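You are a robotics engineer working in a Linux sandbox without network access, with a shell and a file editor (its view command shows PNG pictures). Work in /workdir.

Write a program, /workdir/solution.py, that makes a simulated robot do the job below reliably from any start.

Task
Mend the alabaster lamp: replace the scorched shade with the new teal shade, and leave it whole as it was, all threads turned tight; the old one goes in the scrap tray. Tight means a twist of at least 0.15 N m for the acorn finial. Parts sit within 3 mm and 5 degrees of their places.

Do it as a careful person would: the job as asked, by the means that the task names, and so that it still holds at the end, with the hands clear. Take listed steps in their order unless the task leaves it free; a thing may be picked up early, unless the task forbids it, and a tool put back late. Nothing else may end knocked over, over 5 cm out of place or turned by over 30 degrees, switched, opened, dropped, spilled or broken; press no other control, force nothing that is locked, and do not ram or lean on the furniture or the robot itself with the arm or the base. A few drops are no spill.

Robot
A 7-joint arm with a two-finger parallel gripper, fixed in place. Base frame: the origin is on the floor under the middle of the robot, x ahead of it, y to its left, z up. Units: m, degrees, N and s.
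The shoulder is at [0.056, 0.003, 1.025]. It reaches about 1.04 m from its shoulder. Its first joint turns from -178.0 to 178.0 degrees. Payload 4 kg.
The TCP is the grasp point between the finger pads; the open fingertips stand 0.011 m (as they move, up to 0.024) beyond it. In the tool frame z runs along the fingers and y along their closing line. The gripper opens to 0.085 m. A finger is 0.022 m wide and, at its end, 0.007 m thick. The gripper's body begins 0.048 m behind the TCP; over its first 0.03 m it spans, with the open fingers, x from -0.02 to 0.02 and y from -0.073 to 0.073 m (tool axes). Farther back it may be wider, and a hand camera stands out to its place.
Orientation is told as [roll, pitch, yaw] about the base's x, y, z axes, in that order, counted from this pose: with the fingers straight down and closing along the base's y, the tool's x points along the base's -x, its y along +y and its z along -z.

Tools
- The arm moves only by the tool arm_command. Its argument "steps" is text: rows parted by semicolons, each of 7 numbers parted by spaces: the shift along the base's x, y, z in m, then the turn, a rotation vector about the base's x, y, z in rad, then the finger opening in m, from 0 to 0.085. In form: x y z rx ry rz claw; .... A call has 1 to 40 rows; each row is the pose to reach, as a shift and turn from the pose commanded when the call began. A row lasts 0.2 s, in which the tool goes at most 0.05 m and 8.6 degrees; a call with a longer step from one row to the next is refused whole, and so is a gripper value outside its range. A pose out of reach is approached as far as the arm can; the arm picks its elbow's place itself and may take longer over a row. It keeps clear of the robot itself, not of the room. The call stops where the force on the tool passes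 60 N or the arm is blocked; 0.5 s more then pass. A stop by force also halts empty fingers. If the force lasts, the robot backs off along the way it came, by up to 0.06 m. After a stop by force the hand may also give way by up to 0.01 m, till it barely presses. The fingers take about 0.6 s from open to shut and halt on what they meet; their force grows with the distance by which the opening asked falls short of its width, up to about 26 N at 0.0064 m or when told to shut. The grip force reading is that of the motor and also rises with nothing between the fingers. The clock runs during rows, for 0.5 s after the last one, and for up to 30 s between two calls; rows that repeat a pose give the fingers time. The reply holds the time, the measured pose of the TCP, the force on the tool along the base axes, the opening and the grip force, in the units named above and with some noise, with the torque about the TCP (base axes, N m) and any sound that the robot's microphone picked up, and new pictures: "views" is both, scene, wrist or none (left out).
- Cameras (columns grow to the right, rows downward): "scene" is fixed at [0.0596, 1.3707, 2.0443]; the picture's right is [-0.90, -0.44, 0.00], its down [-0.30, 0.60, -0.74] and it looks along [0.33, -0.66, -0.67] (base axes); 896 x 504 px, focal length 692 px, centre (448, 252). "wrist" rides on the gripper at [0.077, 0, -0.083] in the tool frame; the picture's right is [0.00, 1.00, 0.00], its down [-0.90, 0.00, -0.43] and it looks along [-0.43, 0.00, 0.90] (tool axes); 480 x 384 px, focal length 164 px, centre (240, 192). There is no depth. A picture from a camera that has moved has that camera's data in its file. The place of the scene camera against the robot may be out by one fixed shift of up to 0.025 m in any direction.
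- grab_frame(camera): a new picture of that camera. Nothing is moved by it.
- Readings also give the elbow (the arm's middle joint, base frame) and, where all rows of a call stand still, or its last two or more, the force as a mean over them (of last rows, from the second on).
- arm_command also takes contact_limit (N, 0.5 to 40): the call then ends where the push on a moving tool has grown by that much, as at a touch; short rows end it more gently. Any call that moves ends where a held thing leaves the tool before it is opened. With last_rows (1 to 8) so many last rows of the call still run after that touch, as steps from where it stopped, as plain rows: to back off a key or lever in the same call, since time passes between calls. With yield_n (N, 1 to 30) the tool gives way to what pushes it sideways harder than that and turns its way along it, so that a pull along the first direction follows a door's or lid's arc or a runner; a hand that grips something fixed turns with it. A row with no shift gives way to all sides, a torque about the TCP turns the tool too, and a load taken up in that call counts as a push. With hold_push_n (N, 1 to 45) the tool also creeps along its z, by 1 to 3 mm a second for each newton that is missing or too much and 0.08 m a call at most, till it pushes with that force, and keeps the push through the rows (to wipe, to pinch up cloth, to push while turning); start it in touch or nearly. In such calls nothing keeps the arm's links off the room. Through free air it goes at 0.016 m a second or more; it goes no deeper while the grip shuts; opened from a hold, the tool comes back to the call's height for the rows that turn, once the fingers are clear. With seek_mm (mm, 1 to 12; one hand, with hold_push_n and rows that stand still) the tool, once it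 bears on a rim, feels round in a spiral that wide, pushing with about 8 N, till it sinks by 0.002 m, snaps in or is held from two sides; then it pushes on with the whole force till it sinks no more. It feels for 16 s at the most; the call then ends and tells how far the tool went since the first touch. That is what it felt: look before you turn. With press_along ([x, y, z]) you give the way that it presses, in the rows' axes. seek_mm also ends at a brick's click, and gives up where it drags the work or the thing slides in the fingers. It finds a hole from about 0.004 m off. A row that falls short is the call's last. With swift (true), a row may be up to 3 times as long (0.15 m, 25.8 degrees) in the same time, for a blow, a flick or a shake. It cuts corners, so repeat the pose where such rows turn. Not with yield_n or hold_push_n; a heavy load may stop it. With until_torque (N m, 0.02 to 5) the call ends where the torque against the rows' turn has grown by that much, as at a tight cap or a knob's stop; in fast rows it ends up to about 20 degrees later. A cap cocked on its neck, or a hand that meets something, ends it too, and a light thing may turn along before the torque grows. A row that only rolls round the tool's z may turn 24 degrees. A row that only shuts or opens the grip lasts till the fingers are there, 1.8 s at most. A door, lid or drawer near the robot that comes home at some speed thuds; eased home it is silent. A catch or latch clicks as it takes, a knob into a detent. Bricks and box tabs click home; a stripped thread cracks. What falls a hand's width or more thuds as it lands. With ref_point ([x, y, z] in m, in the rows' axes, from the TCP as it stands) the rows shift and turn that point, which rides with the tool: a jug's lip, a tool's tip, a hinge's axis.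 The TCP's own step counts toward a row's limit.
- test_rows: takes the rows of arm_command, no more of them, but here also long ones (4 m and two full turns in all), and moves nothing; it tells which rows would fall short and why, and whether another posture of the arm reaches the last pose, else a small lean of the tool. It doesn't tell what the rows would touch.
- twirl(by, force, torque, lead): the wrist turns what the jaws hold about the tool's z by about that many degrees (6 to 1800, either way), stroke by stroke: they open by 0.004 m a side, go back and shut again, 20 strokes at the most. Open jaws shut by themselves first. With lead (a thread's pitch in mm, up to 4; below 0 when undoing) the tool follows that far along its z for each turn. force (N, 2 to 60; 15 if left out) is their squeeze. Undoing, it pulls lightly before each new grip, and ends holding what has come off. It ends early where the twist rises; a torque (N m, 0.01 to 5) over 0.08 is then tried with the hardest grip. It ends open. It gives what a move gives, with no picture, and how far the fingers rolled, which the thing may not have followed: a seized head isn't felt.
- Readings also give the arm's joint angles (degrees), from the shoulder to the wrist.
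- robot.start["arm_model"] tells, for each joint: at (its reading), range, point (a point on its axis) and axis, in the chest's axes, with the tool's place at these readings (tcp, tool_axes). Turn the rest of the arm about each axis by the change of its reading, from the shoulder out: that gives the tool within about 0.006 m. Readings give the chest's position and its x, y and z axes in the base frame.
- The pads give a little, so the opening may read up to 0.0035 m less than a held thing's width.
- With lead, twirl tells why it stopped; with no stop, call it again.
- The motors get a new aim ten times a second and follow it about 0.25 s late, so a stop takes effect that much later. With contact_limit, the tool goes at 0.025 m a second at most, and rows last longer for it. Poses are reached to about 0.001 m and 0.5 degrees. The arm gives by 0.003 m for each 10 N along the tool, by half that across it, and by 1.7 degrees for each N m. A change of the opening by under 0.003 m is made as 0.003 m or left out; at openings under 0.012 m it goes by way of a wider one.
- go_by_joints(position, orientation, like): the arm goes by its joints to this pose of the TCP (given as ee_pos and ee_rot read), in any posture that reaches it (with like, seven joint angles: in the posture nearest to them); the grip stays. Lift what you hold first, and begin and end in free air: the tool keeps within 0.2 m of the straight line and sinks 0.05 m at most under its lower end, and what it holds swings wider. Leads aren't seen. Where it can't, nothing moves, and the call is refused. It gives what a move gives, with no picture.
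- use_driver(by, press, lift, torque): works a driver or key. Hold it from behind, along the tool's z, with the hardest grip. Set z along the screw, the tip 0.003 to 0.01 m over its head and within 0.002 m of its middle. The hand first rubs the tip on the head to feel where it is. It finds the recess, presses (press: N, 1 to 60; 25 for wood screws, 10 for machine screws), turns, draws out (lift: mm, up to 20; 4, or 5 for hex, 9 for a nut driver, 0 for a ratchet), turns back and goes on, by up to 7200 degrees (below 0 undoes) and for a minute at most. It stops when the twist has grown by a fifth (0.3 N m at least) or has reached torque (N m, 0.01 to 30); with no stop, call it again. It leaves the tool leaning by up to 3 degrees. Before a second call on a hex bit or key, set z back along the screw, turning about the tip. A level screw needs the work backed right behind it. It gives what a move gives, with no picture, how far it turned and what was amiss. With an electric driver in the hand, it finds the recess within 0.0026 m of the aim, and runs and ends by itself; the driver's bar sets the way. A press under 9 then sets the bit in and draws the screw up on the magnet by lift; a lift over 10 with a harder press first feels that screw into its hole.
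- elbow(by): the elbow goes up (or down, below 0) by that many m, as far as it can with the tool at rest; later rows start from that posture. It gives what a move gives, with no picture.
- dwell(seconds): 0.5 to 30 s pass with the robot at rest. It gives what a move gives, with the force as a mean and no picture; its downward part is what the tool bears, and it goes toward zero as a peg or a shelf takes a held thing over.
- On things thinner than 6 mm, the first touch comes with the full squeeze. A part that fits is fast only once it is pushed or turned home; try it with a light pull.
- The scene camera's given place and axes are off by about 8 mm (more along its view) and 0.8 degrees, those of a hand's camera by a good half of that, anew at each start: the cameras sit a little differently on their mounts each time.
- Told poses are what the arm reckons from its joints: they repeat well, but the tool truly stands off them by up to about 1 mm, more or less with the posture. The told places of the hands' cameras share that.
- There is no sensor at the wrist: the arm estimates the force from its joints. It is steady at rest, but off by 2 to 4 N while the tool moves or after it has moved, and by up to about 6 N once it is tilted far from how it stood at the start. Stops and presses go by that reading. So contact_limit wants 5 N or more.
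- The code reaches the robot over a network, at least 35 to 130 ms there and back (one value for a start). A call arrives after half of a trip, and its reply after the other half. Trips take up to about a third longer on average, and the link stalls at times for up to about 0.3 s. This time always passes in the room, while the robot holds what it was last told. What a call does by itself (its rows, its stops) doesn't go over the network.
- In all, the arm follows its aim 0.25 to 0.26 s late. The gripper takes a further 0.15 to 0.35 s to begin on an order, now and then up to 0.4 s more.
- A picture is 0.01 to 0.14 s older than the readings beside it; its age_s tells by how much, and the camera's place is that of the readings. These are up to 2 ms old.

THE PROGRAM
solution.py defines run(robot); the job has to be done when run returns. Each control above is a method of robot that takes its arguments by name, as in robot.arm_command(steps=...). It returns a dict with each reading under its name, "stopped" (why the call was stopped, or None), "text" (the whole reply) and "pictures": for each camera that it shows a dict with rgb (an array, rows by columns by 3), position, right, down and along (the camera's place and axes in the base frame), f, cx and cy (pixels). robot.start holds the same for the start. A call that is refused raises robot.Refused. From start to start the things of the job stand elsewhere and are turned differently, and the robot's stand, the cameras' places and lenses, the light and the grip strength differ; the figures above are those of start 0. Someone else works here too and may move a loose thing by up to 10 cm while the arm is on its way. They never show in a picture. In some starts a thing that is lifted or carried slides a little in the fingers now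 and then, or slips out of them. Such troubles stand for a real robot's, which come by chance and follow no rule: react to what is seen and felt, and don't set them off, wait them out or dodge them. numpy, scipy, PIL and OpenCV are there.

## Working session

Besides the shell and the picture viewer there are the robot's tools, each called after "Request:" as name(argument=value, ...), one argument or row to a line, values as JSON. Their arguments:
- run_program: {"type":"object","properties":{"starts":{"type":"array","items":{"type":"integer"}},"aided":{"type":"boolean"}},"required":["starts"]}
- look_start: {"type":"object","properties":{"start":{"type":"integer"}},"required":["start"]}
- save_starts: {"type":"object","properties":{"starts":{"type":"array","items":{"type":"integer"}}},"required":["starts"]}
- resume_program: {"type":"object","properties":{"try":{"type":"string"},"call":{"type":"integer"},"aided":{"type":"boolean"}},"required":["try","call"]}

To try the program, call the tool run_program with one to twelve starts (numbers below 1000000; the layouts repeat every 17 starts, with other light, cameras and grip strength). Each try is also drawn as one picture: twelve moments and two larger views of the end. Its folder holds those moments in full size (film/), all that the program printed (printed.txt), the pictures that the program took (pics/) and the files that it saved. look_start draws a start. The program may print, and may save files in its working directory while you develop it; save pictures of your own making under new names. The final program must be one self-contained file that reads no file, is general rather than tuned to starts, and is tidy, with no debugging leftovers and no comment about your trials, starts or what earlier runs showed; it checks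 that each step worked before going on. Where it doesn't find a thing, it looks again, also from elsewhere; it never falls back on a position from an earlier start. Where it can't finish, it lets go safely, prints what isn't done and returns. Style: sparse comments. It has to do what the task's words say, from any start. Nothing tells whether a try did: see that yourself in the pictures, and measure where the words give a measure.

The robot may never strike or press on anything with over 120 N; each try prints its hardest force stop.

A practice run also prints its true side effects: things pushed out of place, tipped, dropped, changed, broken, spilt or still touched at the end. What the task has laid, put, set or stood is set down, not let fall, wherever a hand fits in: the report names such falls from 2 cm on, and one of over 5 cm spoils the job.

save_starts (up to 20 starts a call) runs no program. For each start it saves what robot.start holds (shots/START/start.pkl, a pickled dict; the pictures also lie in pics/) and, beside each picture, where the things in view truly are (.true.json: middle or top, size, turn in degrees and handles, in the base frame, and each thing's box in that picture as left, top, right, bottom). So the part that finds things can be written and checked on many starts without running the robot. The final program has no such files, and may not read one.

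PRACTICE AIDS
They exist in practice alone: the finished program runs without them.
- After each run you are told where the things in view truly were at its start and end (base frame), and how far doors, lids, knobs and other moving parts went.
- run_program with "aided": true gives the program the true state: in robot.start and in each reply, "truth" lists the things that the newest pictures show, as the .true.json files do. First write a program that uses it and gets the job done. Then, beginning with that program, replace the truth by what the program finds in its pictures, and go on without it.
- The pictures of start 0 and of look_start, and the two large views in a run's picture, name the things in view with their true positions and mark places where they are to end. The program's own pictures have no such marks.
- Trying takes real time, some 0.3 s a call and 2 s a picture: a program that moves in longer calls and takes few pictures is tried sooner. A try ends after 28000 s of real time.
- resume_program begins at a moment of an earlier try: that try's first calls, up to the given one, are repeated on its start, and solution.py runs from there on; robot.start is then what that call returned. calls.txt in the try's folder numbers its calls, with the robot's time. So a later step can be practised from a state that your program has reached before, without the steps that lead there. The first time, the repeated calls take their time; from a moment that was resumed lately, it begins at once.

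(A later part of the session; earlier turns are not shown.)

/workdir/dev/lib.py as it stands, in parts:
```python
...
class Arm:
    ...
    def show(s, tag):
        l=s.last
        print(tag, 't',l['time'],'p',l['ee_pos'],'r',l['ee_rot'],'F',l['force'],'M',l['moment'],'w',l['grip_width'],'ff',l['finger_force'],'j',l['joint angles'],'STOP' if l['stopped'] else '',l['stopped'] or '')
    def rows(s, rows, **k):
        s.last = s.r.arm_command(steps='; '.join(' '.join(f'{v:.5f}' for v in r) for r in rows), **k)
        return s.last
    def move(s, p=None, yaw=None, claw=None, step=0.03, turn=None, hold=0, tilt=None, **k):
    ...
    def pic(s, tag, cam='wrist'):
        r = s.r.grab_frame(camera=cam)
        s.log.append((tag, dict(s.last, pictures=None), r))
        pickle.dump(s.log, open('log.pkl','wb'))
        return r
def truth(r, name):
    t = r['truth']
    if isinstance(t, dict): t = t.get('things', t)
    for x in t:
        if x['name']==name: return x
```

```bash
cd /workdir; ls runs/* runs/002_start9/pics; cut -c1-330 runs/002_start9/printed.txt | head -40; cat runs/002_start9/calls.txt | cut -c1-150
```

```text
runs/002_start9:
calls.txt
film
film.png
log.pkl
pics
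printed.txt
solution.py

runs/002_start9/pics:
000_scene.json
000_scene.png
000_wrist.json
000_wrist.png
002_wrist.json
002_wrist.png
005_wrist.json
005_wrist.png
009_wrist.json
009_wrist.png
012_wrist.json
012_wrist.png
015_wrist.json
015_wrist.png
019_wrist.json
019_wrist.png
022_wrist.json
022_wrist.png
024_wrist.json
024_wrist.png
027_wrist.json
027_wrist.png
028_scene.json
028_scene.png
031_wrist.json
031_wrist.png
034_wrist.json
034_wrist.png
035_scene.json
035_scene.png
[{'name': 'new teal shade', 'centre': [0.531, 0.414, 0.792], 'size': [0.168, 0.169, 0.104], 'yaw': -149.0, 'tilt': 0, 'foot_top_z': [0.74, 0.844], 'handles': [[0.531, 0.413, 0.839]]}, {'name': 'diffuser disc', 'centre': [0.52, 0.15, 0.936], 'size': [0.098, 0.098, 0.012], 'yaw': -90.0, 'tilt': 0, 'foot_top_z': [0.93, 0.942]}, {'n
up t 1.6 p [0.47, 0.1498, 1.1194] r [0.1, 0.2, -0.1] F [0.2, -0.3, 0.8] M [0.09, -0.12, 0.07] w 0.0851 ff 0.0 j [20.0, 17.0, 0.3, 72.7, -0.2, 90.5, 160.2]  
above t 3.1 p [0.52, 0.1505, 1.0306] r [0.0, 0.2, -0.1] F [-1.1, 1.1, -1.0] M [-0.05, -0.21, -0.15] w 0.0851 ff 0.1 j [17.8, 25.0, -0.3, 77.2, 0.1, 78.0, 161.9]  
above t 3.9 p [0.5206, 0.1495, 1.0308] r [0.2, -0.5, 0.4] F [-0.2, 1.6, -1.1] M [-0.09, -0.12, -0.19] w 0.0851 ff 0.0 j [17.6, 24.5, -0.4, 77.9, 0.1, 77.1, 162.5]  
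dict_keys(['stopped', 'text', 'taken', 'truth', 'pictures']) taken
yaw45 t 6.0 p [0.5193, 0.1498, 1.0299] r [-0.4, 0.0, 44.9] F [-0.5, -1.2, -0.5] M [0.23, 0.08, 0.11] w 0.0851 ff 0.1 j [-17.5, 41.4, -71.3, 76.3, 39.2, 88.3, 175.3]  
yaw45 t 6.8 p [0.5205, 0.1501, 1.0293] r [0.1, -0.1, 44.8] F [-1.1, -1.6, -0.7] M [0.18, -0.13, 0.07] w 0.0851 ff 0.0 j [-17.6, 41.6, -71.2, 76.1, 38.9, 88.3, 175.5]  
yaw90 t 8.4 p [0.5182, 0.1509, 1.0289] r [-0.1, 0.0, 66.5] F [-0.7, 0.4, 0.4] M [-0.12, -0.22, 0.03] w 0.0851 ff 0.1 j [-14.6, 67.8, -114.3, 76.7, 71.9, 117.3, 175.2]  
yaw90 t 9.2 p [0.5182, 0.1508, 1.0287] r [-0.2, 0.0, 67.0] F [-0.9, 0.5, 0.2] M [-0.18, -0.2, 0.07] w 0.0851 ff 0.1 j [-14.6, 67.9, -114.4, 76.7, 71.9, 117.3, 175.6]  
yaw135 t 10.1 p [0.5169, 0.1515, 1.0285] r [-0.2, 0.0, 67.0] F [-0.3, 0.3, 0.2] M [-0.09, -0.09, 0.06] w 0.0851 ff 0.0 j [-14.6, 67.8, -114.4, 77.0, 71.7, 117.2, 175.4]  
yaw135 t 10.9 p [0.5157, 0.1515, 1.0275] r [-0.5, -0.4, 67.5] F [-0.7, -0.4, 0.0] M [0.09, -0.09, 0.08] w 0.0851 ff 0.0 j [-15.0, 67.9, -114.6, 77.9, 71.8, 116.8, 175.4]  
yaw180 t 11.8 p [0.5144, 0.152, 1.0277] r [-0.5, -0.3, 68.0] F [-0.9, -0.3, -0.1] M [0.23, -0.11, -0.07] w 0.0851 ff 0.1 j [-14.9, 67.9, -114.7, 78.1, 71.7, 116.8, 175.6]  
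yaw180 t 12.6 p [0.5143, 0.1521, 1.0266] r [-0.5, -0.3, 68.0] F [-1.0, 0.3, -0.1] M [0.09, -0.25, -0.06] w 0.0851 ff 0.2 j [-14.7, 68.5, -115.4, 78.2, 72.3, 117.4, 175.3]  
yaw90 t 13.5 p [0.5131, 0.152, 1.0272] r [-0.5, -0.3, 68.5] F [-0.9, 0.6, -0.4] M [0.21, -0.25, -0.04] w 0.0851 ff 0.1 j [-14.7, 68.4, -115.5, 78.4, 72.2, 117.5, 175.6]  
yaw90 t 14.3 p [0.5127, 0.1532, 1.0259] r [-0.5, -0.3, 68.5] F [-1.2, 0.9, -0.3] M [0.12, -0.23, 0.01] w 0.0851 ff 0.0 j [-14.6, 68.5, -115.4, 78.6, 72.2, 117.3, 175.4]  
down t 16.2 p [0.5196, 0.1491, 0.9749] r [-0.9, -0.6, 68.5] F [1.0, 1.2, 0.2] M [-0.02, -0.02, -0.11] w 0.0452 ff 0.1 j [-17.3, 71.7, -111.0, 84.3, 73.5, 111.1, 175.0]  
grip t 17.9 p [0.5193, 0.1498, 0.9757] r [-0.8, -0.7, 68.6] F [0.1, 1.3, 1.6] M [-0.03, -0.09, -0.18] w 0.0268 ff 44.2 j [-17.2, 71.6, -111.0, 84.2, 73.5, 111.1, 175.1]  
time: 66.9
ee_pos: [0.5195, 0.1504, 0.9758]
ee_rot: [1.5, 0.3, -111.0]
force: [0.0, -1.0, 0.1]
mean force: [0.14, -0.92, 0.03]
moment: [0.27, -0.06, -0.02]
grip_width: 0.0409
finger_force: 0.0
joint angles: [-10.8, 34.5, -49.3, 84.7, 27.9, 72.1, 27.3]
elbow: [0.2891, -0.0508, 1.3739]
chest position: [-0.0001, 0.0, 1.0248]
chest axes: [[1.0, 0.0, 0.0], [0.0, 1.0, 0.0], [0.0, 0.0, 1.0]]
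fingers rolled: -360.0
strokes: 4
time: 144.6
ee_pos: [0.5199, 0.1504, 0.978]
ee_rot: [-0.6, -0.9, 49.5]
force: [-2.1, 1.3, 0.0]
mean force: [-2.13, 1.3, -0.04]
moment: [-0.12, -0.33, 0.03]
grip_width: 0.0405
finger_force: 0.1
joint angles: [-19.4, 45.6, -73.2, 83.8, 44.3, 81.7, 175.1]
1 1.6 s arm_command
2 1.7 s grab_frame
3 3.1 s arm_command
4 3.9 s arm_command
5 4.0 s grab_frame
6 6.0 s arm_command
7 6.8 s arm_command
8 6.9 s grab_frame
9 8.4 s arm_command
10 9.2 s arm_command
11 9.3 s grab_frame
12 10.1 s arm_command
13 10.9 s arm_command
14 11.0 s grab_frame
15 11.8 s arm_command
16 12.6 s arm_command
17 12.7 s grab_frame
18 13.5 s arm_command
19 14.3 s arm_command
20 14.4 s grab_frame
21 16.2 s arm_command
22 16.3 s grab_frame
23 17.9 s arm_command
24 18.0 s grab_frame
25 18.1 s grab_frame
26 66.9 s twirl
27 67.0 s grab_frame
28 144.6 s twirl
29 144.6 s grab_frame
30 144.7 s grab_frame
```

View /workdir/runs/002_start9/film.png

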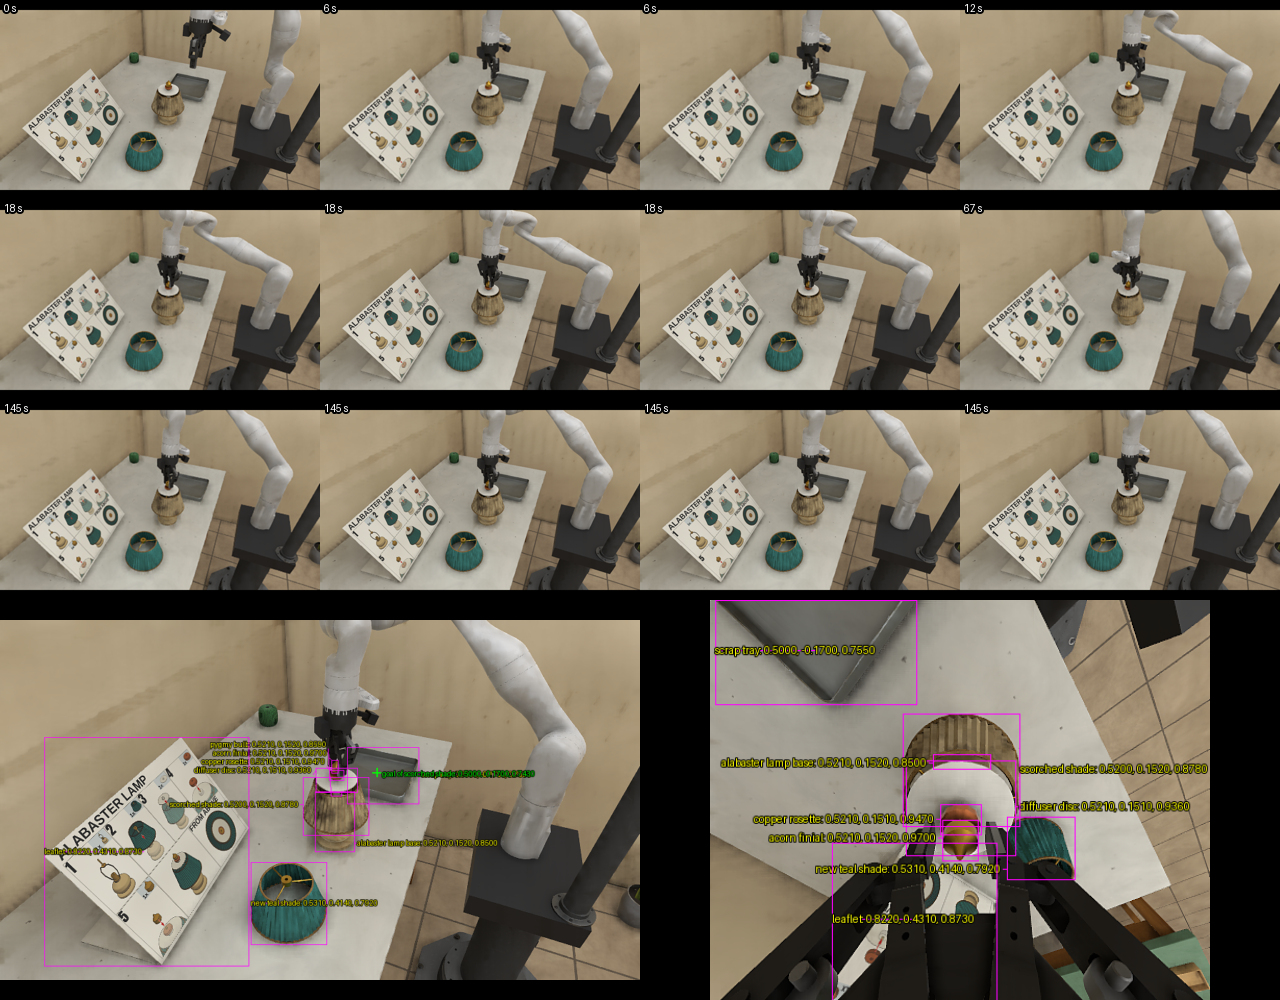

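```bash
cd /workdir; cat > dev/mont.py <<'EOF'
import sys
from PIL import Image, ImageDraw
def mont(files, out, crop=None, scale=1, cols=3):
    ims=[Image.open(f).convert('RGB') for f in files]
    if crop: ims=[i.crop(crop) for i in ims]
    ims=[i.resize((int(i.width*scale),int(i.height*scale)),Image.BICUBIC) for i in ims]
    w=max(i.width for i in ims);h=max(i.height for i in ims)
    W=Image.new('RGB',(w*cols,h*((len(ims)+cols-1)//cols)))
    for k,(i,f) in enumerate(zip(ims,files)):
        ImageDraw.Draw(i).text((3,3),f.split('/')[-1],fill=(255,0,255))
        W.paste(i,((k%cols)*w,(k//cols)*h))
    W.save(out)
if __name__=='__main__':
    crop=None if sys.argv[2]=='-' else tuple(map(int,sys.argv[2].split(',')))
    mont(sys.argv[5:],sys.argv[1],crop,float(sys.argv[3]),int(sys.argv[4]))
EOF
P=runs/002_start9/pics; python3 dev/mont.py pics/a.png - 1.3 3 $P/002_wrist.png $P/005_wrist.png $P/009_wrist.png $P/024_wrist.png $P/027_wrist.png $P/034_wrist.png;  python3 dev/mont.py pics/b.png 170,130,310,290 4.3 3 $P/005_wrist.png $P/009_wrist.png $P/024_wrist.png $P/027_wrist.png $P/031_wrist.png $P/034_wrist.png
```

```text
(no output)
```

View /workdir/pics/a.png

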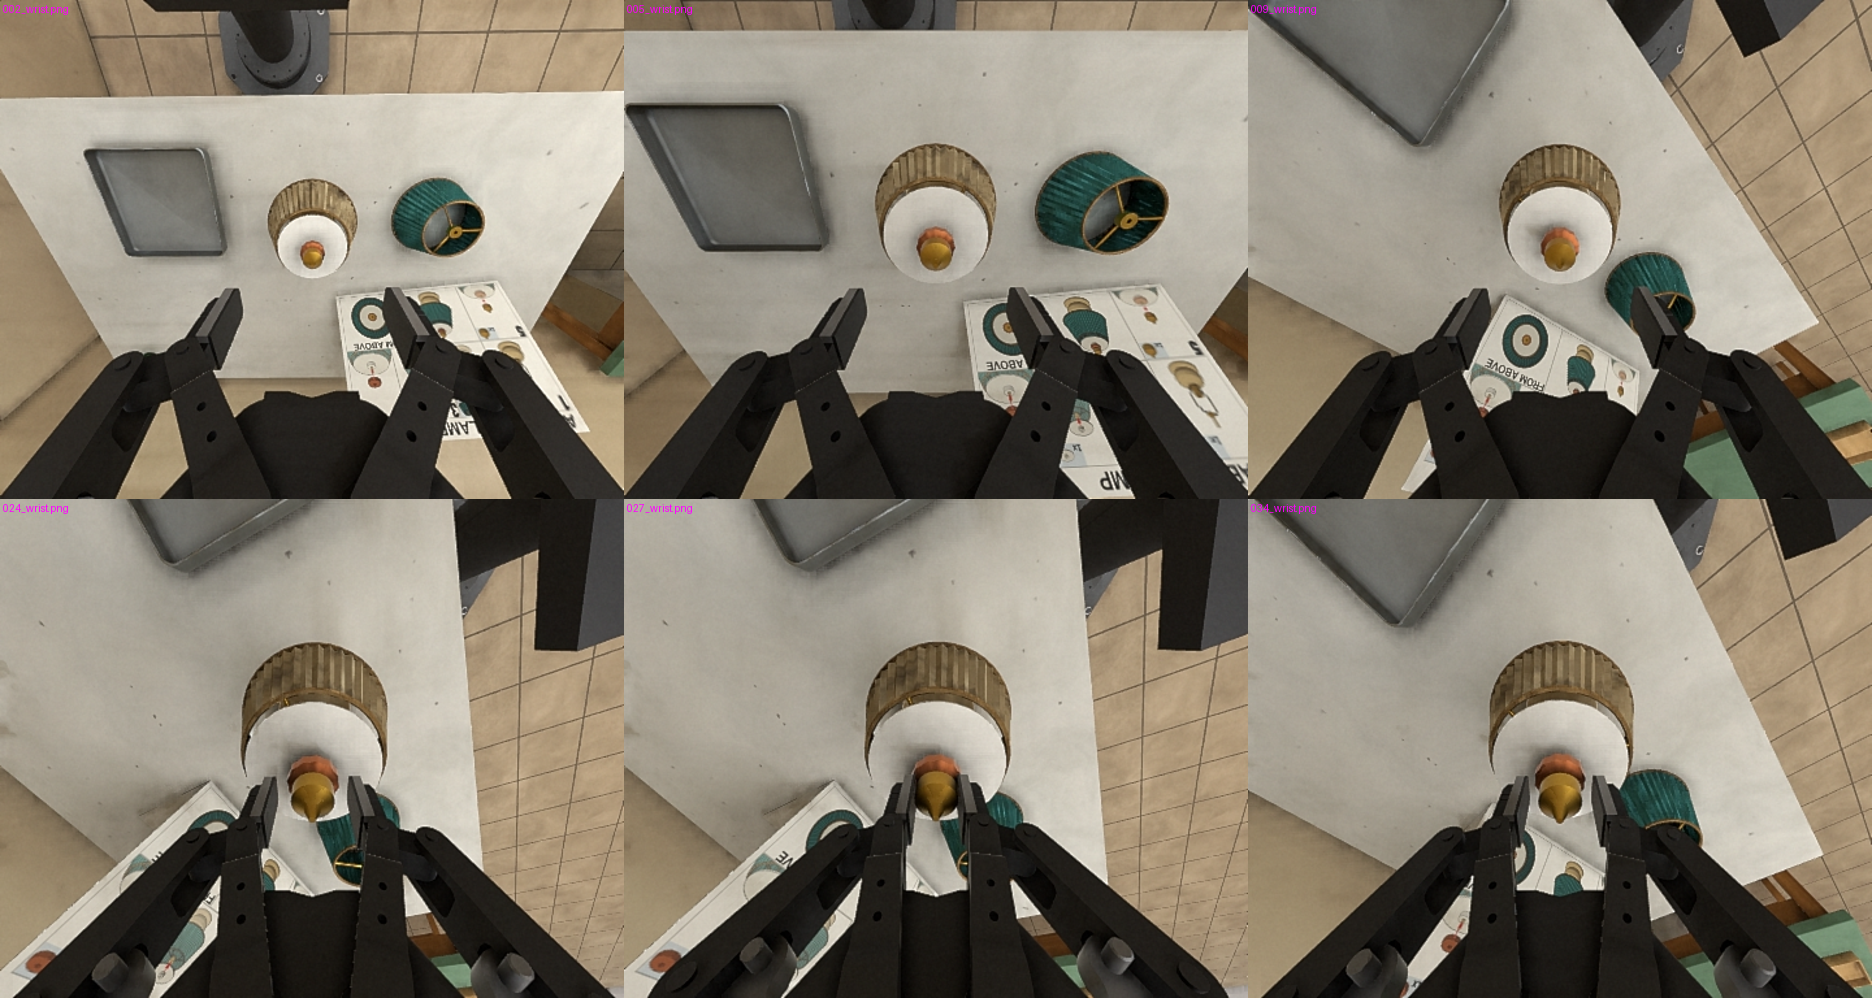

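View /workdir/pics/b.png

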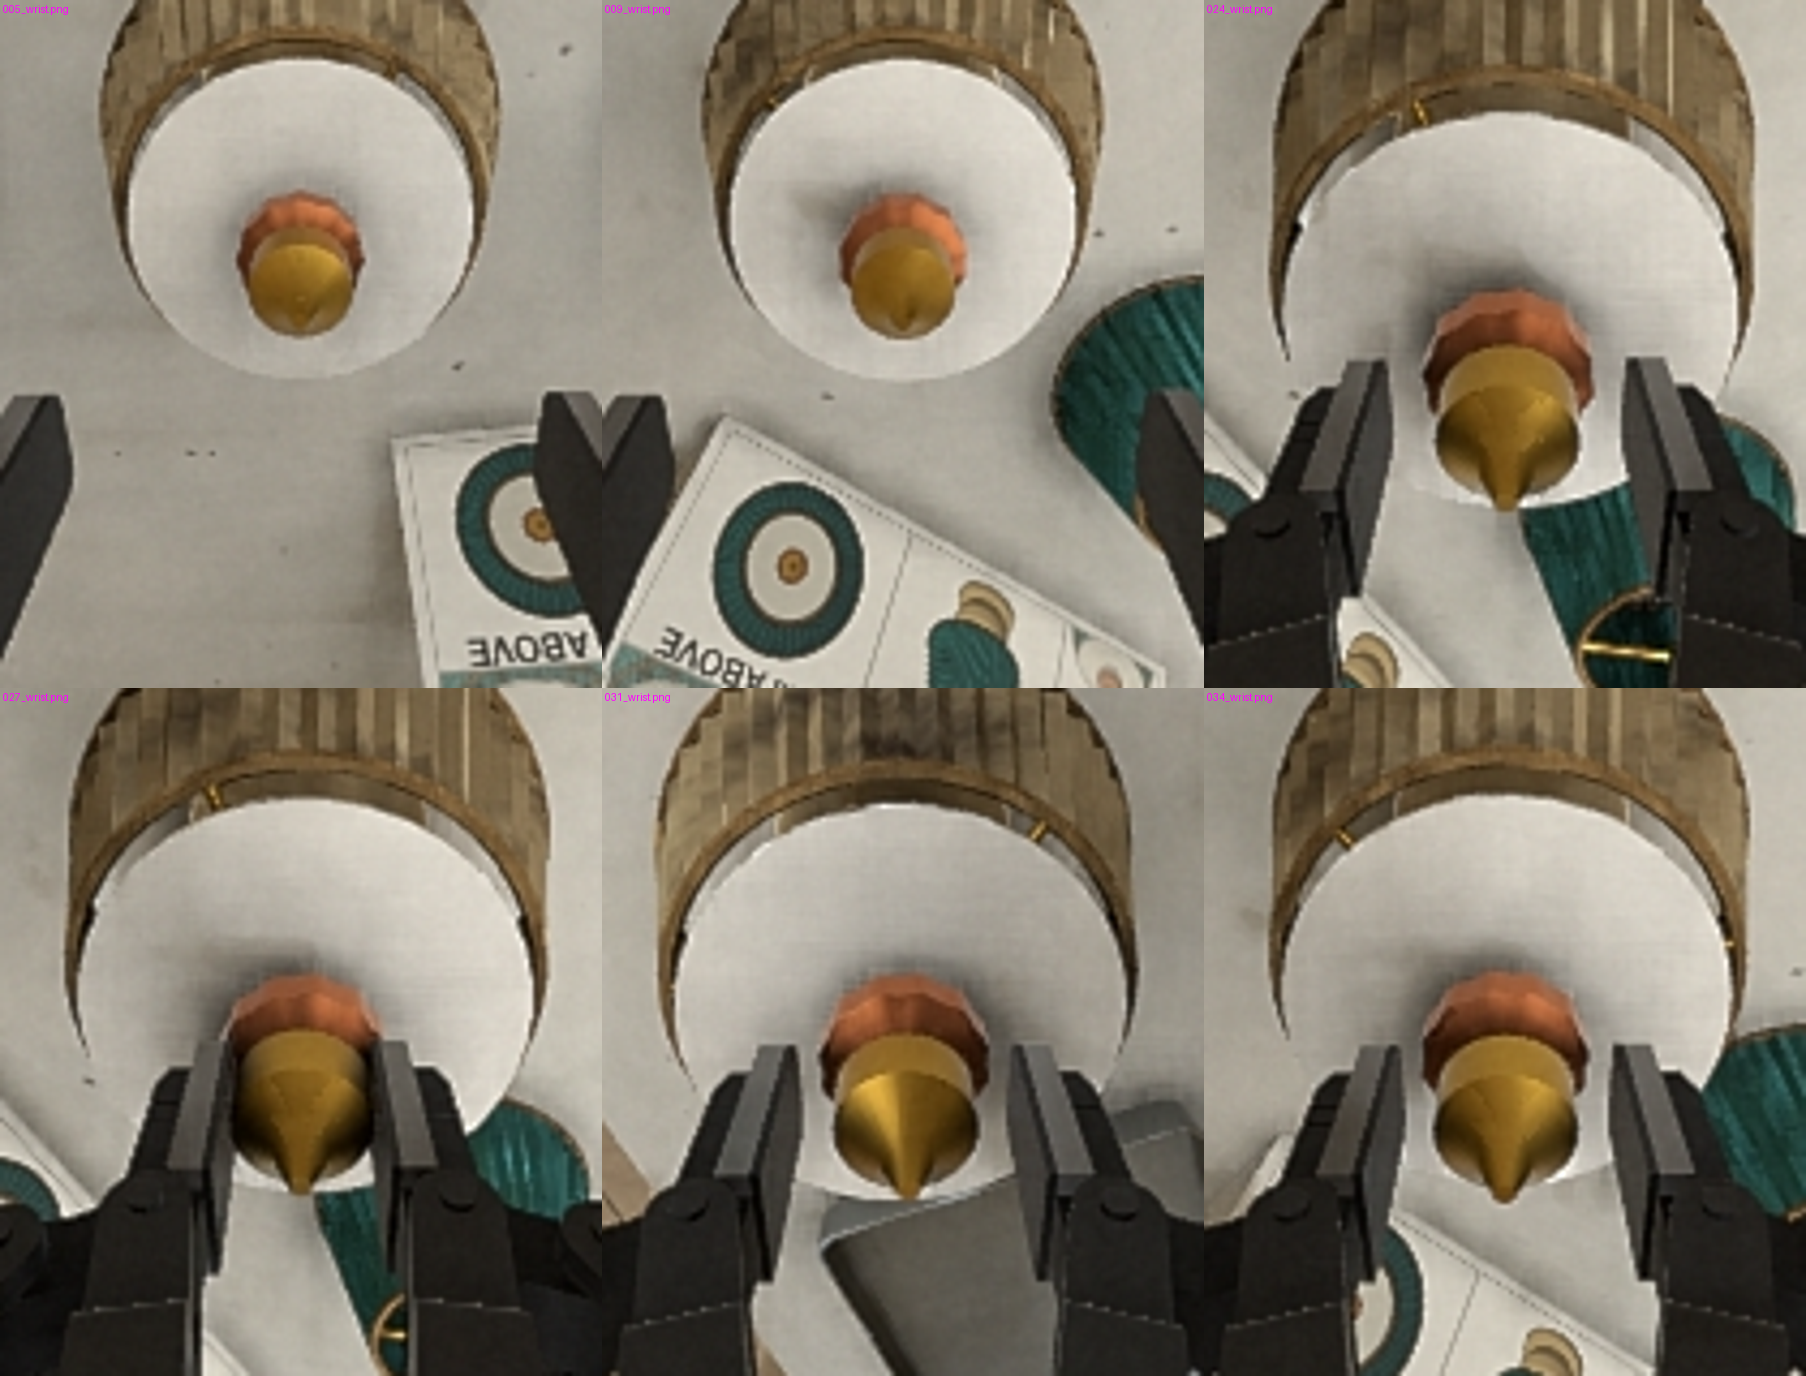

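```bash
cd /workdir; cat dev/lib.py > solution.py; cat >> solution.py <<'EOF'
def run(robot):
    a = Arm(robot)
    L = np.array(truth(robot.start,'acorn finial')['centre'])
    az = np.degrees(np.arctan2(L[1], L[0]-0.056))
    a.last = robot.go_by_joints(position=[L[0]-0.05, L[1], 1.15], orientation=[0,0,-90], like=[az,15,0,75,0,90,90-az]); a.show('gbj')
    a.pic('over')
    a.move([L[0], L[1], 1.03], yaw=-90); a.show('above')
    for i in range(3):
        a.rows([[0]*6+[0.085]]); a.show('still')
    a.last=robot.dwell(seconds=2); a.show('dwell')
    for ax in range(3):
        for d in (0.0003,0.0003,0.0003,0.0003,-0.0003,-0.0003,-0.0003,-0.0003):
            r=[0]*6+[0.085]; r[ax]=d
            a.rows([r]); a.show(f'ax{ax} {d}')
    for d in (1,1,1,-1,-1,-1):
        a.rows([[0,0,0,0.003*d,0,0,0.085]]); a.show(f'rx {d}')
    for d in (1,-1,1,-1):
        a.rows([[0,0,0.005*d*i,0,0,0,0.085] for i in range(1,5)]); a.show(f'z {d}')
    for d in (-1,1,-1,1):
        a.rows([[0,0,0,0,0,np.radians(23)*d*i,0.085] for i in range(1,11)]); a.show(f'yaw {d}')
    for tilt, dz in ((-45, 0.985),(-65,0.975)):
        a.move([L[0], L[1]+0.03, 1.05], yaw=-90, tilt=tilt); a.show('tilt'); a.pic('tilt')
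    a.move([L[0], L[1], 1.05], yaw=-90)
    T = np.array(truth(robot.start,'new teal shade')['centre'])
    a.move([T[0], T[1], 1.05], yaw=-90); a.pic('teal')
    a.move([T[0], T[1], 0.93], yaw=-90); a.pic('teal')
    a.move([T[0], T[1], 0.875], yaw=-90); a.pic('teal')
    a.move([T[0], T[1], 0.875], yaw=-150); a.pic('teal')
    a.move([T[0], T[1], 0.875], yaw=-30); a.pic('teal')
    a.move([T[0], T[1], 0.875], yaw=-90, tilt=-25); a.pic('teal'); a.show('tilt')
EOF
```

```text
(no output)
```

Request:
run_program(
  starts=[9],
  aided=true,
)

```text
start 9: the program ran to its end; ended at 75 s after 62 calls; force stops 0; side effects: none; picture: runs/003_start9/film.png
truly, at the start (base frame, m): new teal shade middle [0.531, 0.414, 0.792], turned -149.0 degrees; diffuser disc middle [0.52, 0.15, 0.936], turned -90.0 degrees; copper rosette middle [0.52, 0.15, 0.947], turned -90.0 degrees; acorn finial middle [0.52, 0.15, 0.967], turned -90.0 degrees; scorched shade middle [0.52, 0.151, 0.878], turned -90.0 degrees; scrap tray top [0.5, -0.17, 0.743], turned -90.0 degrees; pygmy bulb middle [0.52, 0.15, 0.859], turned -90.0 degrees; alabaster lamp base middle [0.52, 0.15, 0.85], turned -90.0 degrees
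truly, at the end (base frame, m): new teal shade middle [0.477, 0.367, 0.792], turned -148.0 degrees; scorched shade middle [0.52, 0.151, 0.878], turned -90.0 degrees; alabaster lamp base middle [0.52, 0.15, 0.85], turned -90.0 degrees; leaflet middle [0.822, 0.431, 0.873], turned -83.0 degrees
, 0.5, 77.4, -0.6, 77.9, 72.6]  
rx 1 t 32.4 p [0.5202, 0.1496, 1.0302] r [0.3, 0.6, -90.1] F [-0.1, 0.3, 0.8] M [0.07, -0.16, 0.04] w 0.0851 ff 0.0 j [17.8, 24.5, 0.5, 78.0, -0.7, 77.1, 72.7]  
rx -1 t 33.2 p [0.5199, 0.1495, 1.03] r [0.2, 0.6, -90.1] F [-0.5, 0.2, 0.6] M [0.09, -0.21, 0.05] w 0.0851 ff 0.1 j [17.8, 24.5, 0.5, 78.0, -0.7, 77.1, 72.7]  
rx -1 t 34.0 p [0.52, 0.1495, 1.03] r [0.2, 0.6, -90.1] F [-0.3, 0.3, 0.7] M [0.09, -0.17, 0.05] w 0.0851 ff 0.1 j [17.8, 24.5, 0.5, 78.0, -0.7, 77.2, 72.7]  
rx -1 t 34.8 p [0.5198, 0.1498, 1.0298] r [-0.1, -0.1, -90.1] F [0.1, 0.6, 1.1] M [-0.02, -0.15, 0.07] w 0.0851 ff 0.2 j [18.3, 24.9, 0.6, 77.4, -0.2, 77.8, 72.2]  
z 1 t 36.2 p [0.52, 0.1497, 1.0505] r [0.0, -0.1, -90.1] F [-1.4, 0.5, -0.1] M [-0.05, -0.33, -0.08] w 0.0851 ff 0.0 j [18.2, 24.3, 0.5, 74.5, -0.1, 81.2, 72.2]  
z -1 t 37.6 p [0.52, 0.1498, 1.0298] r [-0.1, -0.1, -90.1] F [-1.2, 0.1, 1.3] M [0.12, -0.35, -0.07] w 0.0851 ff 0.1 j [18.1, 25.0, 0.3, 77.4, -0.1, 77.8, 72.1]  
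z 1 t 39.0 p [0.5201, 0.1499, 1.0508] r [0.0, -0.1, -90.1] F [0.8, 1.0, -0.3] M [-0.16, 0.08, -0.2] w 0.0851 ff 0.1 j [18.1, 24.3, 0.2, 74.5, 0.0, 81.3, 72.1]  
z -1 t 40.4 p [0.5199, 0.1498, 1.03] r [-0.1, -0.1, -90.1] F [-0.7, 1.5, 2.8] M [-0.01, -0.17, -0.12] w 0.0851 ff 0.1 j [18.0, 24.9, 0.0, 77.4, 0.1, 77.9, 72.0]  
yaw -1 t 44.5 p [0.5201, 0.1496, 1.0304] r [0.1, -0.1, 39.9] F [-1.4, 2.0, 0.4] M [-0.3, -0.26, -0.15] w 0.0851 ff 0.1 j [59.0, 43.6, 83.7, 79.3, -43.5, 93.4, -121.0]  
yaw 1 t 48.2 p [0.52, 0.1497, 1.0296] r [0.1, 0.1, -89.5] F [-2.9, 1.5, 1.3] M [0.03, -0.43, 0.1] w 0.0851 ff 0.0 j [-18.6, 44.3, -76.5, 76.2, 42.8, 90.6, 38.3]  
yaw -1 t 51.8 p [0.5203, 0.1499, 1.0304] r [-0.1, 0.3, 40.0] F [-1.6, 0.9, 0.2] M [-0.07, -0.3, 0.01] w 0.0851 ff 0.1 j [58.2, 41.4, 79.3, 78.8, -40.2, 91.5, -123.6]  
yaw 1 t 55.4 p [0.5202, 0.1501, 1.0299] r [-0.1, 0.2, -89.7] F [-0.7, 0.3, -0.5] M [0.09, -0.32, 0.02] w 0.0851 ff 0.0 j [-18.7, 44.8, -77.4, 75.9, 43.3, 91.2, 37.7]  
tilt t 57.3 p [0.5199, 0.1793, 1.0506] r [0.0, -45.2, -90.0] F [-1.3, 0.6, -0.4] M [0.07, 0.14, -0.09] w 0.0851 ff 0.0 j [29.7, 48.2, -28.2, 53.5, 50.2, 117.7, 43.3]  
tilt t 58.6 p [0.5201, 0.1805, 1.0496] r [0.3, -64.7, -90.5] F [0.8, 0.0, -1.2] M [-0.11, 0.08, -0.32] w 0.0851 ff 0.1 j [48.9, 55.6, 11.1, 49.5, 41.4, 117.4, 56.1]  
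tilt t 75.2 p [0.5305, 0.4145, 0.8749] r [-0.2, -24.6, -89.8] F [-2.5, -0.6, 1.1] M [0.39, -0.41, 0.05] w 0.0851 ff 0.1 j [49.2, 74.5, 2.1, 11.8, 15.1, 111.8, 45.2]
```

```bash
cd /workdir; R=$(ls -d runs/* | tail -1); cut -c1-200 $R/printed.txt; python3 dev/mont.py pics/a.png - 1.3 3 $(ls $R/pics/*wrist.png | tail -9)
```

```text
gbj t 4.4 p [0.4699, 0.1502, 1.1498] r [0.0, -0.1, -90.1] F [-0.5, -0.1, 0.2] M [0.1, -0.16, -0.04] w 0.0851 ff 0.0 j [20.7, 17.2, 1.1, 66.9, -0.3, 96.0, 70.2]  
above t 6.1 p [0.5202, 0.1503, 1.0294] r [-0.2, -0.1, -90.1] F [-0.9, -1.0, 0.0] M [0.17, 0.07, 0.11] w 0.0851 ff 0.0 j [18.4, 25.0, 0.6, 77.3, -0.2, 77.9, 72.2]  
still t 6.9 p [0.52, 0.1504, 1.0299] r [-0.1, -0.1, -90.1] F [-1.2, -1.0, -0.2] M [0.18, -0.03, 0.14] w 0.0851 ff 0.0 j [18.4, 24.9, 0.6, 77.4, -0.2, 77.8, 72.1]  
still t 7.7 p [0.52, 0.1504, 1.0298] r [-0.1, -0.1, -90.1] F [-1.2, -1.1, 0.0] M [0.2, -0.02, 0.13] w 0.0851 ff 0.0 j [18.4, 24.9, 0.6, 77.4, -0.2, 77.8, 72.1]  
still t 8.5 p [0.52, 0.1505, 1.0297] r [-0.1, -0.1, -90.1] F [-1.2, -0.6, 0.1] M [0.14, -0.03, 0.16] w 0.0851 ff 0.1 j [18.4, 24.9, 0.6, 77.4, -0.2, 77.8, 72.1]  
dwell t 11.1 p [0.52, 0.1505, 1.0297] r [-0.1, -0.1, -90.1] F [-1.2, -0.8, 0.0] M [0.16, -0.03, 0.15] w 0.0851 ff 0.1 j [18.4, 24.9, 0.6, 77.4, -0.2, 77.8, 72.1]  
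ax0 0.0003 t 11.9 p [0.52, 0.1504, 1.0298] r [-0.1, -0.1, -90.1] F [-1.3, -0.8, 0.1] M [0.15, -0.05, 0.13] w 0.0851 ff 0.0 j [18.4, 24.9, 0.6, 77.4, -0.2, 77.8, 72.1]  
ax0 0.0003 t 12.7 p [0.5205, 0.1494, 1.0299] r [-0.1, -0.1, -90.1] F [-1.0, -0.4, 0.0] M [0.14, -0.05, 0.2] w 0.0851 ff 0.0 j [18.3, 24.9, 0.7, 77.4, -0.2, 77.8, 72.3]  
ax0 0.0003 t 13.4 p [0.521, 0.1497, 1.0297] r [-0.1, -0.1, -90.1] F [-1.3, -0.9, -0.3] M [0.34, -0.05, 0.13] w 0.0851 ff 0.1 j [18.3, 25.0, 0.7, 77.2, -0.2, 77.9, 72.3]  
ax0 0.0003 t 14.2 p [0.521, 0.1497, 1.0301] r [-0.1, -0.1, -90.1] F [-1.3, -0.8, -0.2] M [0.33, -0.05, 0.14] w 0.0851 ff 0.0 j [18.3, 25.0, 0.7, 77.2, -0.2, 77.9, 72.3]  
ax0 -0.0003 t 15.0 p [0.521, 0.1497, 1.0301] r [-0.1, -0.1, -90.1] F [-1.1, -1.0, 0.0] M [0.36, -0.04, 0.11] w 0.0851 ff 0.0 j [18.3, 25.0, 0.7, 77.2, -0.2, 77.9, 72.3]  
ax0 -0.0003 t 15.8 p [0.521, 0.1497, 1.03] r [-0.1, -0.1, -90.1] F [-1.2, -0.9, -0.4] M [0.36, -0.03, 0.12] w 0.0851 ff 0.0 j [18.3, 25.0, 0.7, 77.2, -0.2, 77.9, 72.3]  
ax0 -0.0003 t 16.6 p [0.521, 0.1497, 1.0301] r [-0.1, -0.1, -90.1] F [-1.1, -0.9, -0.1] M [0.36, -0.01, 0.14] w 0.0851 ff 0.1 j [18.3, 25.0, 0.7, 77.2, -0.2, 77.9, 72.3]  
ax0 -0.0003 t 17.4 p [0.5201, 0.1493, 1.0302] r [0.0, -0.1, -90.1] F [-0.6, -0.8, -0.5] M [0.21, -0.01, 0.08] w 0.0851 ff 0.2 j [18.3, 24.8, 0.6, 77.5, -0.2, 77.8, 72.3]  
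ax1 0.0003 t 18.2 p [0.5195, 0.1503, 1.0303] r [-0.1, -0.1, -90.1] F [-0.4, -1.3, -0.5] M [0.26, -0.08, 0.07] w 0.0851 ff 0.1 j [18.4, 24.8, 0.6, 77.5, -0.2, 77.8, 72.1]  
ax1 0.0003 t 19.0 p [0.5196, 0.1502, 1.0303] r [-0.1, -0.1, -90.1] F [-0.5, -1.1, -0.6] M [0.24, -0.07, 0.05] w 0.0851 ff 0.0 j [18.4, 24.8, 0.6, 77.5, -0.2, 77.8, 72.1]  
ax1 0.0003 t 19.8 p [0.5204, 0.1507, 1.0301] r [-0.1, -0.1, -90.1] F [-1.0, -1.4, 0.0] M [0.3, -0.22, -0.03] w 0.0851 ff 0.1 j [18.4, 25.0, 0.6, 77.2, -0.2, 77.9, 72.1]  
ax1 0.0003 t 20.6 p [0.5205, 0.1507, 1.0302] r [-0.1, -0.1, -90.1] F [-0.8, -1.3, 0.0] M [0.28, -0.2, -0.05] w 0.0851 ff 0.0 j [18.4, 25.0, 0.6, 77.2, -0.2, 77.9, 72.1]  
ax1 -0.0003 t 21.4 p [0.5205, 0.1507, 1.0302] r [-0.1, -0.1, -90.1] F [-0.9, -1.3, -0.1] M [0.29, -0.22, -0.03] w 0.0851 ff 0.1 j [18.4, 25.0, 0.6, 77.2, -0.2, 77.9, 72.1]  
ax1 -0.0003 t 22.1 p [0.5205, 0.1507, 1.0302] r [-0.1, -0.1, -90.1] F [-0.8, -1.5, -0.2] M [0.31, -0.19, -0.04] w 0.0851 ff 0.1 j [18.4, 25.0, 0.6, 77.2, -0.2, 77.9, 72.1]  
ax1 -0.0003 t 22.9 p [0.5205, 0.1507, 1.0302] r [-0.1, -0.1, -90.1] F [-0.9, -1.4, -0.1] M [0.29, -0.22, -0.04] w 0.0851 ff 0.1 j [18.4, 25.0, 0.6, 77.2, -0.2, 77.9, 72.1]  
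ax1 -0.0003 t 23.7 p [0.5199, 0.1494, 1.0305] r [0.0, -0.1, -90.1] F [-0.5, -0.6, 0.2] M [0.29, -0.23, -0.07] w 0.0851 ff 0.1 j [18.3, 24.8, 0.6, 77.4, -0.2, 77.8, 72.3]  
ax2 0.0003 t 24.5 p [0.5198, 0.1495, 1.0304] r [-0.1, -0.1, -90.1] F [-0.5, -0.6, 0.2] M [0.31, -0.21, -0.07] w 0.0851 ff 0.1 j [18.3, 24.8, 0.6, 77.4, -0.2, 77.8, 72.2]  
ax2 0.0003 t 25.3 p [0.5197, 0.1494, 1.0311] r [-0.1, -0.1, -90.1] F [-0.3, -1.0, 0.3] M [0.28, -0.21, -0.05] w 0.0851 ff 0.1 j [18.3, 24.8, 0.6, 77.3, -0.2, 78.0, 72.2]  
ax2 0.0003 t 26.1 p [0.5198, 0.1494, 1.0313] r [-0.1, -0.1, -90.1] F [-0.5, -0.8, 0.0] M [0.24, -0.23, -0.05] w 0.0851 ff 0.1 j [18.3, 24.8, 0.6, 77.3, -0.2, 78.0, 72.2]  
ax2 0.0003 t 26.9 p [0.5198, 0.1494, 1.0312] r [-0.1, -0.1, -90.1] F [-0.4, -0.8, 0.3] M [0.23, -0.22, -0.06] w 0.0851 ff 0.0 j [18.3, 24.8, 0.6, 77.3, -0.2, 78.0, 72.2]  
ax2 -0.0003 t 27.7 p [0.5198, 0.1494, 1.0312] r [-0.1, -0.1, -90.1] F [-0.2, -0.9, 0.1] M [0.26, -0.18, -0.06] w 0.0851 ff 0.2 j [18.3, 24.8, 0.6, 77.3, -0.2, 78.0, 72.2]  
ax2 -0.0003 t 28.5 p [0.5198, 0.1494, 1.0313] r [-0.1, -0.1, -90.1] F [-0.4, -0.9, 0.2] M [0.26, -0.21, -0.05] w 0.0851 ff 0.0 j [18.3, 24.8, 0.6, 77.3, -0.2, 78.0, 72.2]  
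ax2 -0.0003 t 29.3 p [0.5201, 0.1497, 1.0301] r [0.0, -0.1, -90.1] F [-0.1, -0.7, 0.5] M [0.21, -0.18, -0.01] w 0.0851 ff 0.0 j [18.3, 24.8, 0.6, 77.4, -0.2, 77.8, 72.2]  
ax2 -0.0003 t 30.1 p [0.52, 0.1497, 1.03] r [-0.1, -0.1, -90.1] F [-0.3, -0.9, 0.5] M [0.23, -0.2, -0.01] w 0.0851 ff 0.0 j [18.3, 24.9, 0.6, 77.4, -0.2, 77.8, 72.2]  
rx 1 t 30.9 p [0.52, 0.1497, 1.0301] r [-0.1, -0.1, -90.1] F [-0.1, -0.9, 0.3] M [0.24, -0.17, -0.01] w 0.0851 ff 0.1 j [18.3, 24.8, 0.6, 77.4, -0.2, 77.8, 72.2]  
rx 1 t 31.6 p [0.5201, 0.1494, 1.0302] r [-0.2, 0.4, -90.1] F [0.1, -0.1, 0.2] M [0.2, -0.11, -0.04] w 0.0851 ff 0.1 j [17.9, 24.9, 0.5, 77.4, -0.6, 77.9, 72.6]  
rx 1 t 32.4 p [0.5202, 0.1496, 1.0302] r [0.3, 0.6, -90.1] F [-0.1, 0.3, 0.8] M [0.07, -0.16, 0.04] w 0.0851 ff 0.0 j [17.8, 24.5, 0.5, 78.0, -0.7, 77.1, 72.7]  
rx -1 t 33.2 p [0.5199, 0.1495, 1.03] r [0.2, 0.6, -90.1] F [-0.5, 0.2, 0.6] M [0.09, -0.21, 0.05] w 0.0851 ff 0.1 j [17.8, 24.5, 0.5, 78.0, -0.7, 77.1, 72.7]  
rx -1 t 34.0 p [0.52, 0.1495, 1.03] r [0.2, 0.6, -90.1] F [-0.3, 0.3, 0.7] M [0.09, -0.17, 0.05] w 0.0851 ff 0.1 j [17.8, 24.5, 0.5, 78.0, -0.7, 77.2, 72.7]  
rx -1 t 34.8 p [0.5198, 0.1498, 1.0298] r [-0.1, -0.1, -90.1] F [0.1, 0.6, 1.1] M [-0.02, -0.15, 0.07] w 0.0851 ff 0.2 j [18.3, 24.9, 0.6, 77.4, -0.2, 77.8, 72.2]  
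z 1 t 36.2 p [0.52, 0.1497, 1.0505] r [0.0, -0.1, -90.1] F [-1.4, 0.5, -0.1] M [-0.05, -0.33, -0.08] w 0.0851 ff 0.0 j [18.2, 24.3, 0.5, 74.5, -0.1, 81.2, 72.2]  
z -1 t 37.6 p [0.52, 0.1498, 1.0298] r [-0.1, -0.1, -90.1] F [-1.2, 0.1, 1.3] M [0.12, -0.35, -0.07] w 0.0851 ff 0.1 j [18.1, 25.0, 0.3, 77.4, -0.1, 77.8, 72.1]  
z 1 t 39.0 p [0.5201, 0.1499, 1.0508] r [0.0, -0.1, -90.1] F [0.8, 1.0, -0.3] M [-0.16, 0.08, -0.2] w 0.0851 ff 0.1 j [18.1, 24.3, 0.2, 74.5, 0.0, 81.3, 72.1]  
z -1 t 40.4 p [0.5199, 0.1498, 1.03] r [-0.1, -0.1, -90.1] F [-0.7, 1.5, 2.8] M [-0.01, -0.17, -0.12] w 0.0851 ff 0.1 j [18.0, 24.9, 0.0, 77.4, 0.1, 77.9, 72.0]  
yaw -1 t 44.5 p [0.5201, 0.1496, 1.0304] r [0.1, -0.1, 39.9] F [-1.4, 2.0, 0.4] M [-0.3, -0.26, -0.15] w 0.0851 ff 0.1 j [59.0, 43.6, 83.7, 79.3, -43.5, 93.4, -121.0]  
yaw 1 t 48.2 p [0.52, 0.1497, 1.0296] r [0.1, 0.1, -89.5] F [-2.9, 1.5, 1.3] M [0.03, -0.43, 0.1] w 0.0851 ff 0.0 j [-18.6, 44.3, -76.5, 76.2, 42.8, 90.6, 38.3]  
yaw -1 t 51.8 p [0.5203, 0.1499, 1.0304] r [-0.1, 0.3, 40.0] F [-1.6, 0.9, 0.2] M [-0.07, -0.3, 0.01] w 0.0851 ff 0.1 j [58.2, 41.4, 79.3, 78.8, -40.2, 91.5, -123.6]  
yaw 1 t 55.4 p [0.5202, 0.1501, 1.0299] r [-0.1, 0.2, -89.7] F [-0.7, 0.3, -0.5] M [0.09, -0.32, 0.02] w 0.0851 ff 0.0 j [-18.7, 44.8, -77.4, 75.9, 43.3, 91.2, 37.7]  
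tilt t 57.3 p [0.5199, 0.1793, 1.0506] r [0.0, -45.2, -90.0] F [-1.3, 0.6, -0.4] M [0.07, 0.14, -0.09] w 0.0851 ff 0.0 j [29.7, 48.2, -28.2, 53.5, 50.2, 117.7, 43.3]  
tilt t 58.6 p [0.5201, 0.1805, 1.0496] r [0.3, -64.7, -90.5] F [0.8, 0.0, -1.2] M [-0.11, 0.08, -0.32] w 0.0851 ff 0.1 j [48.9, 55.6, 11.1, 49.5, 41.4, 117.4, 56.1]  
tilt t 75.2 p [0.5305, 0.4145, 0.8749] r [-0.2, -24.6, -89.8] F [-2.5, -0.6, 1.1] M [0.39, -0.41, 0.05] w 0.0851 ff 0.1 j [49.2, 74.5, 2.1, 11.8, 15.1, 111.8, 45.2]  
```

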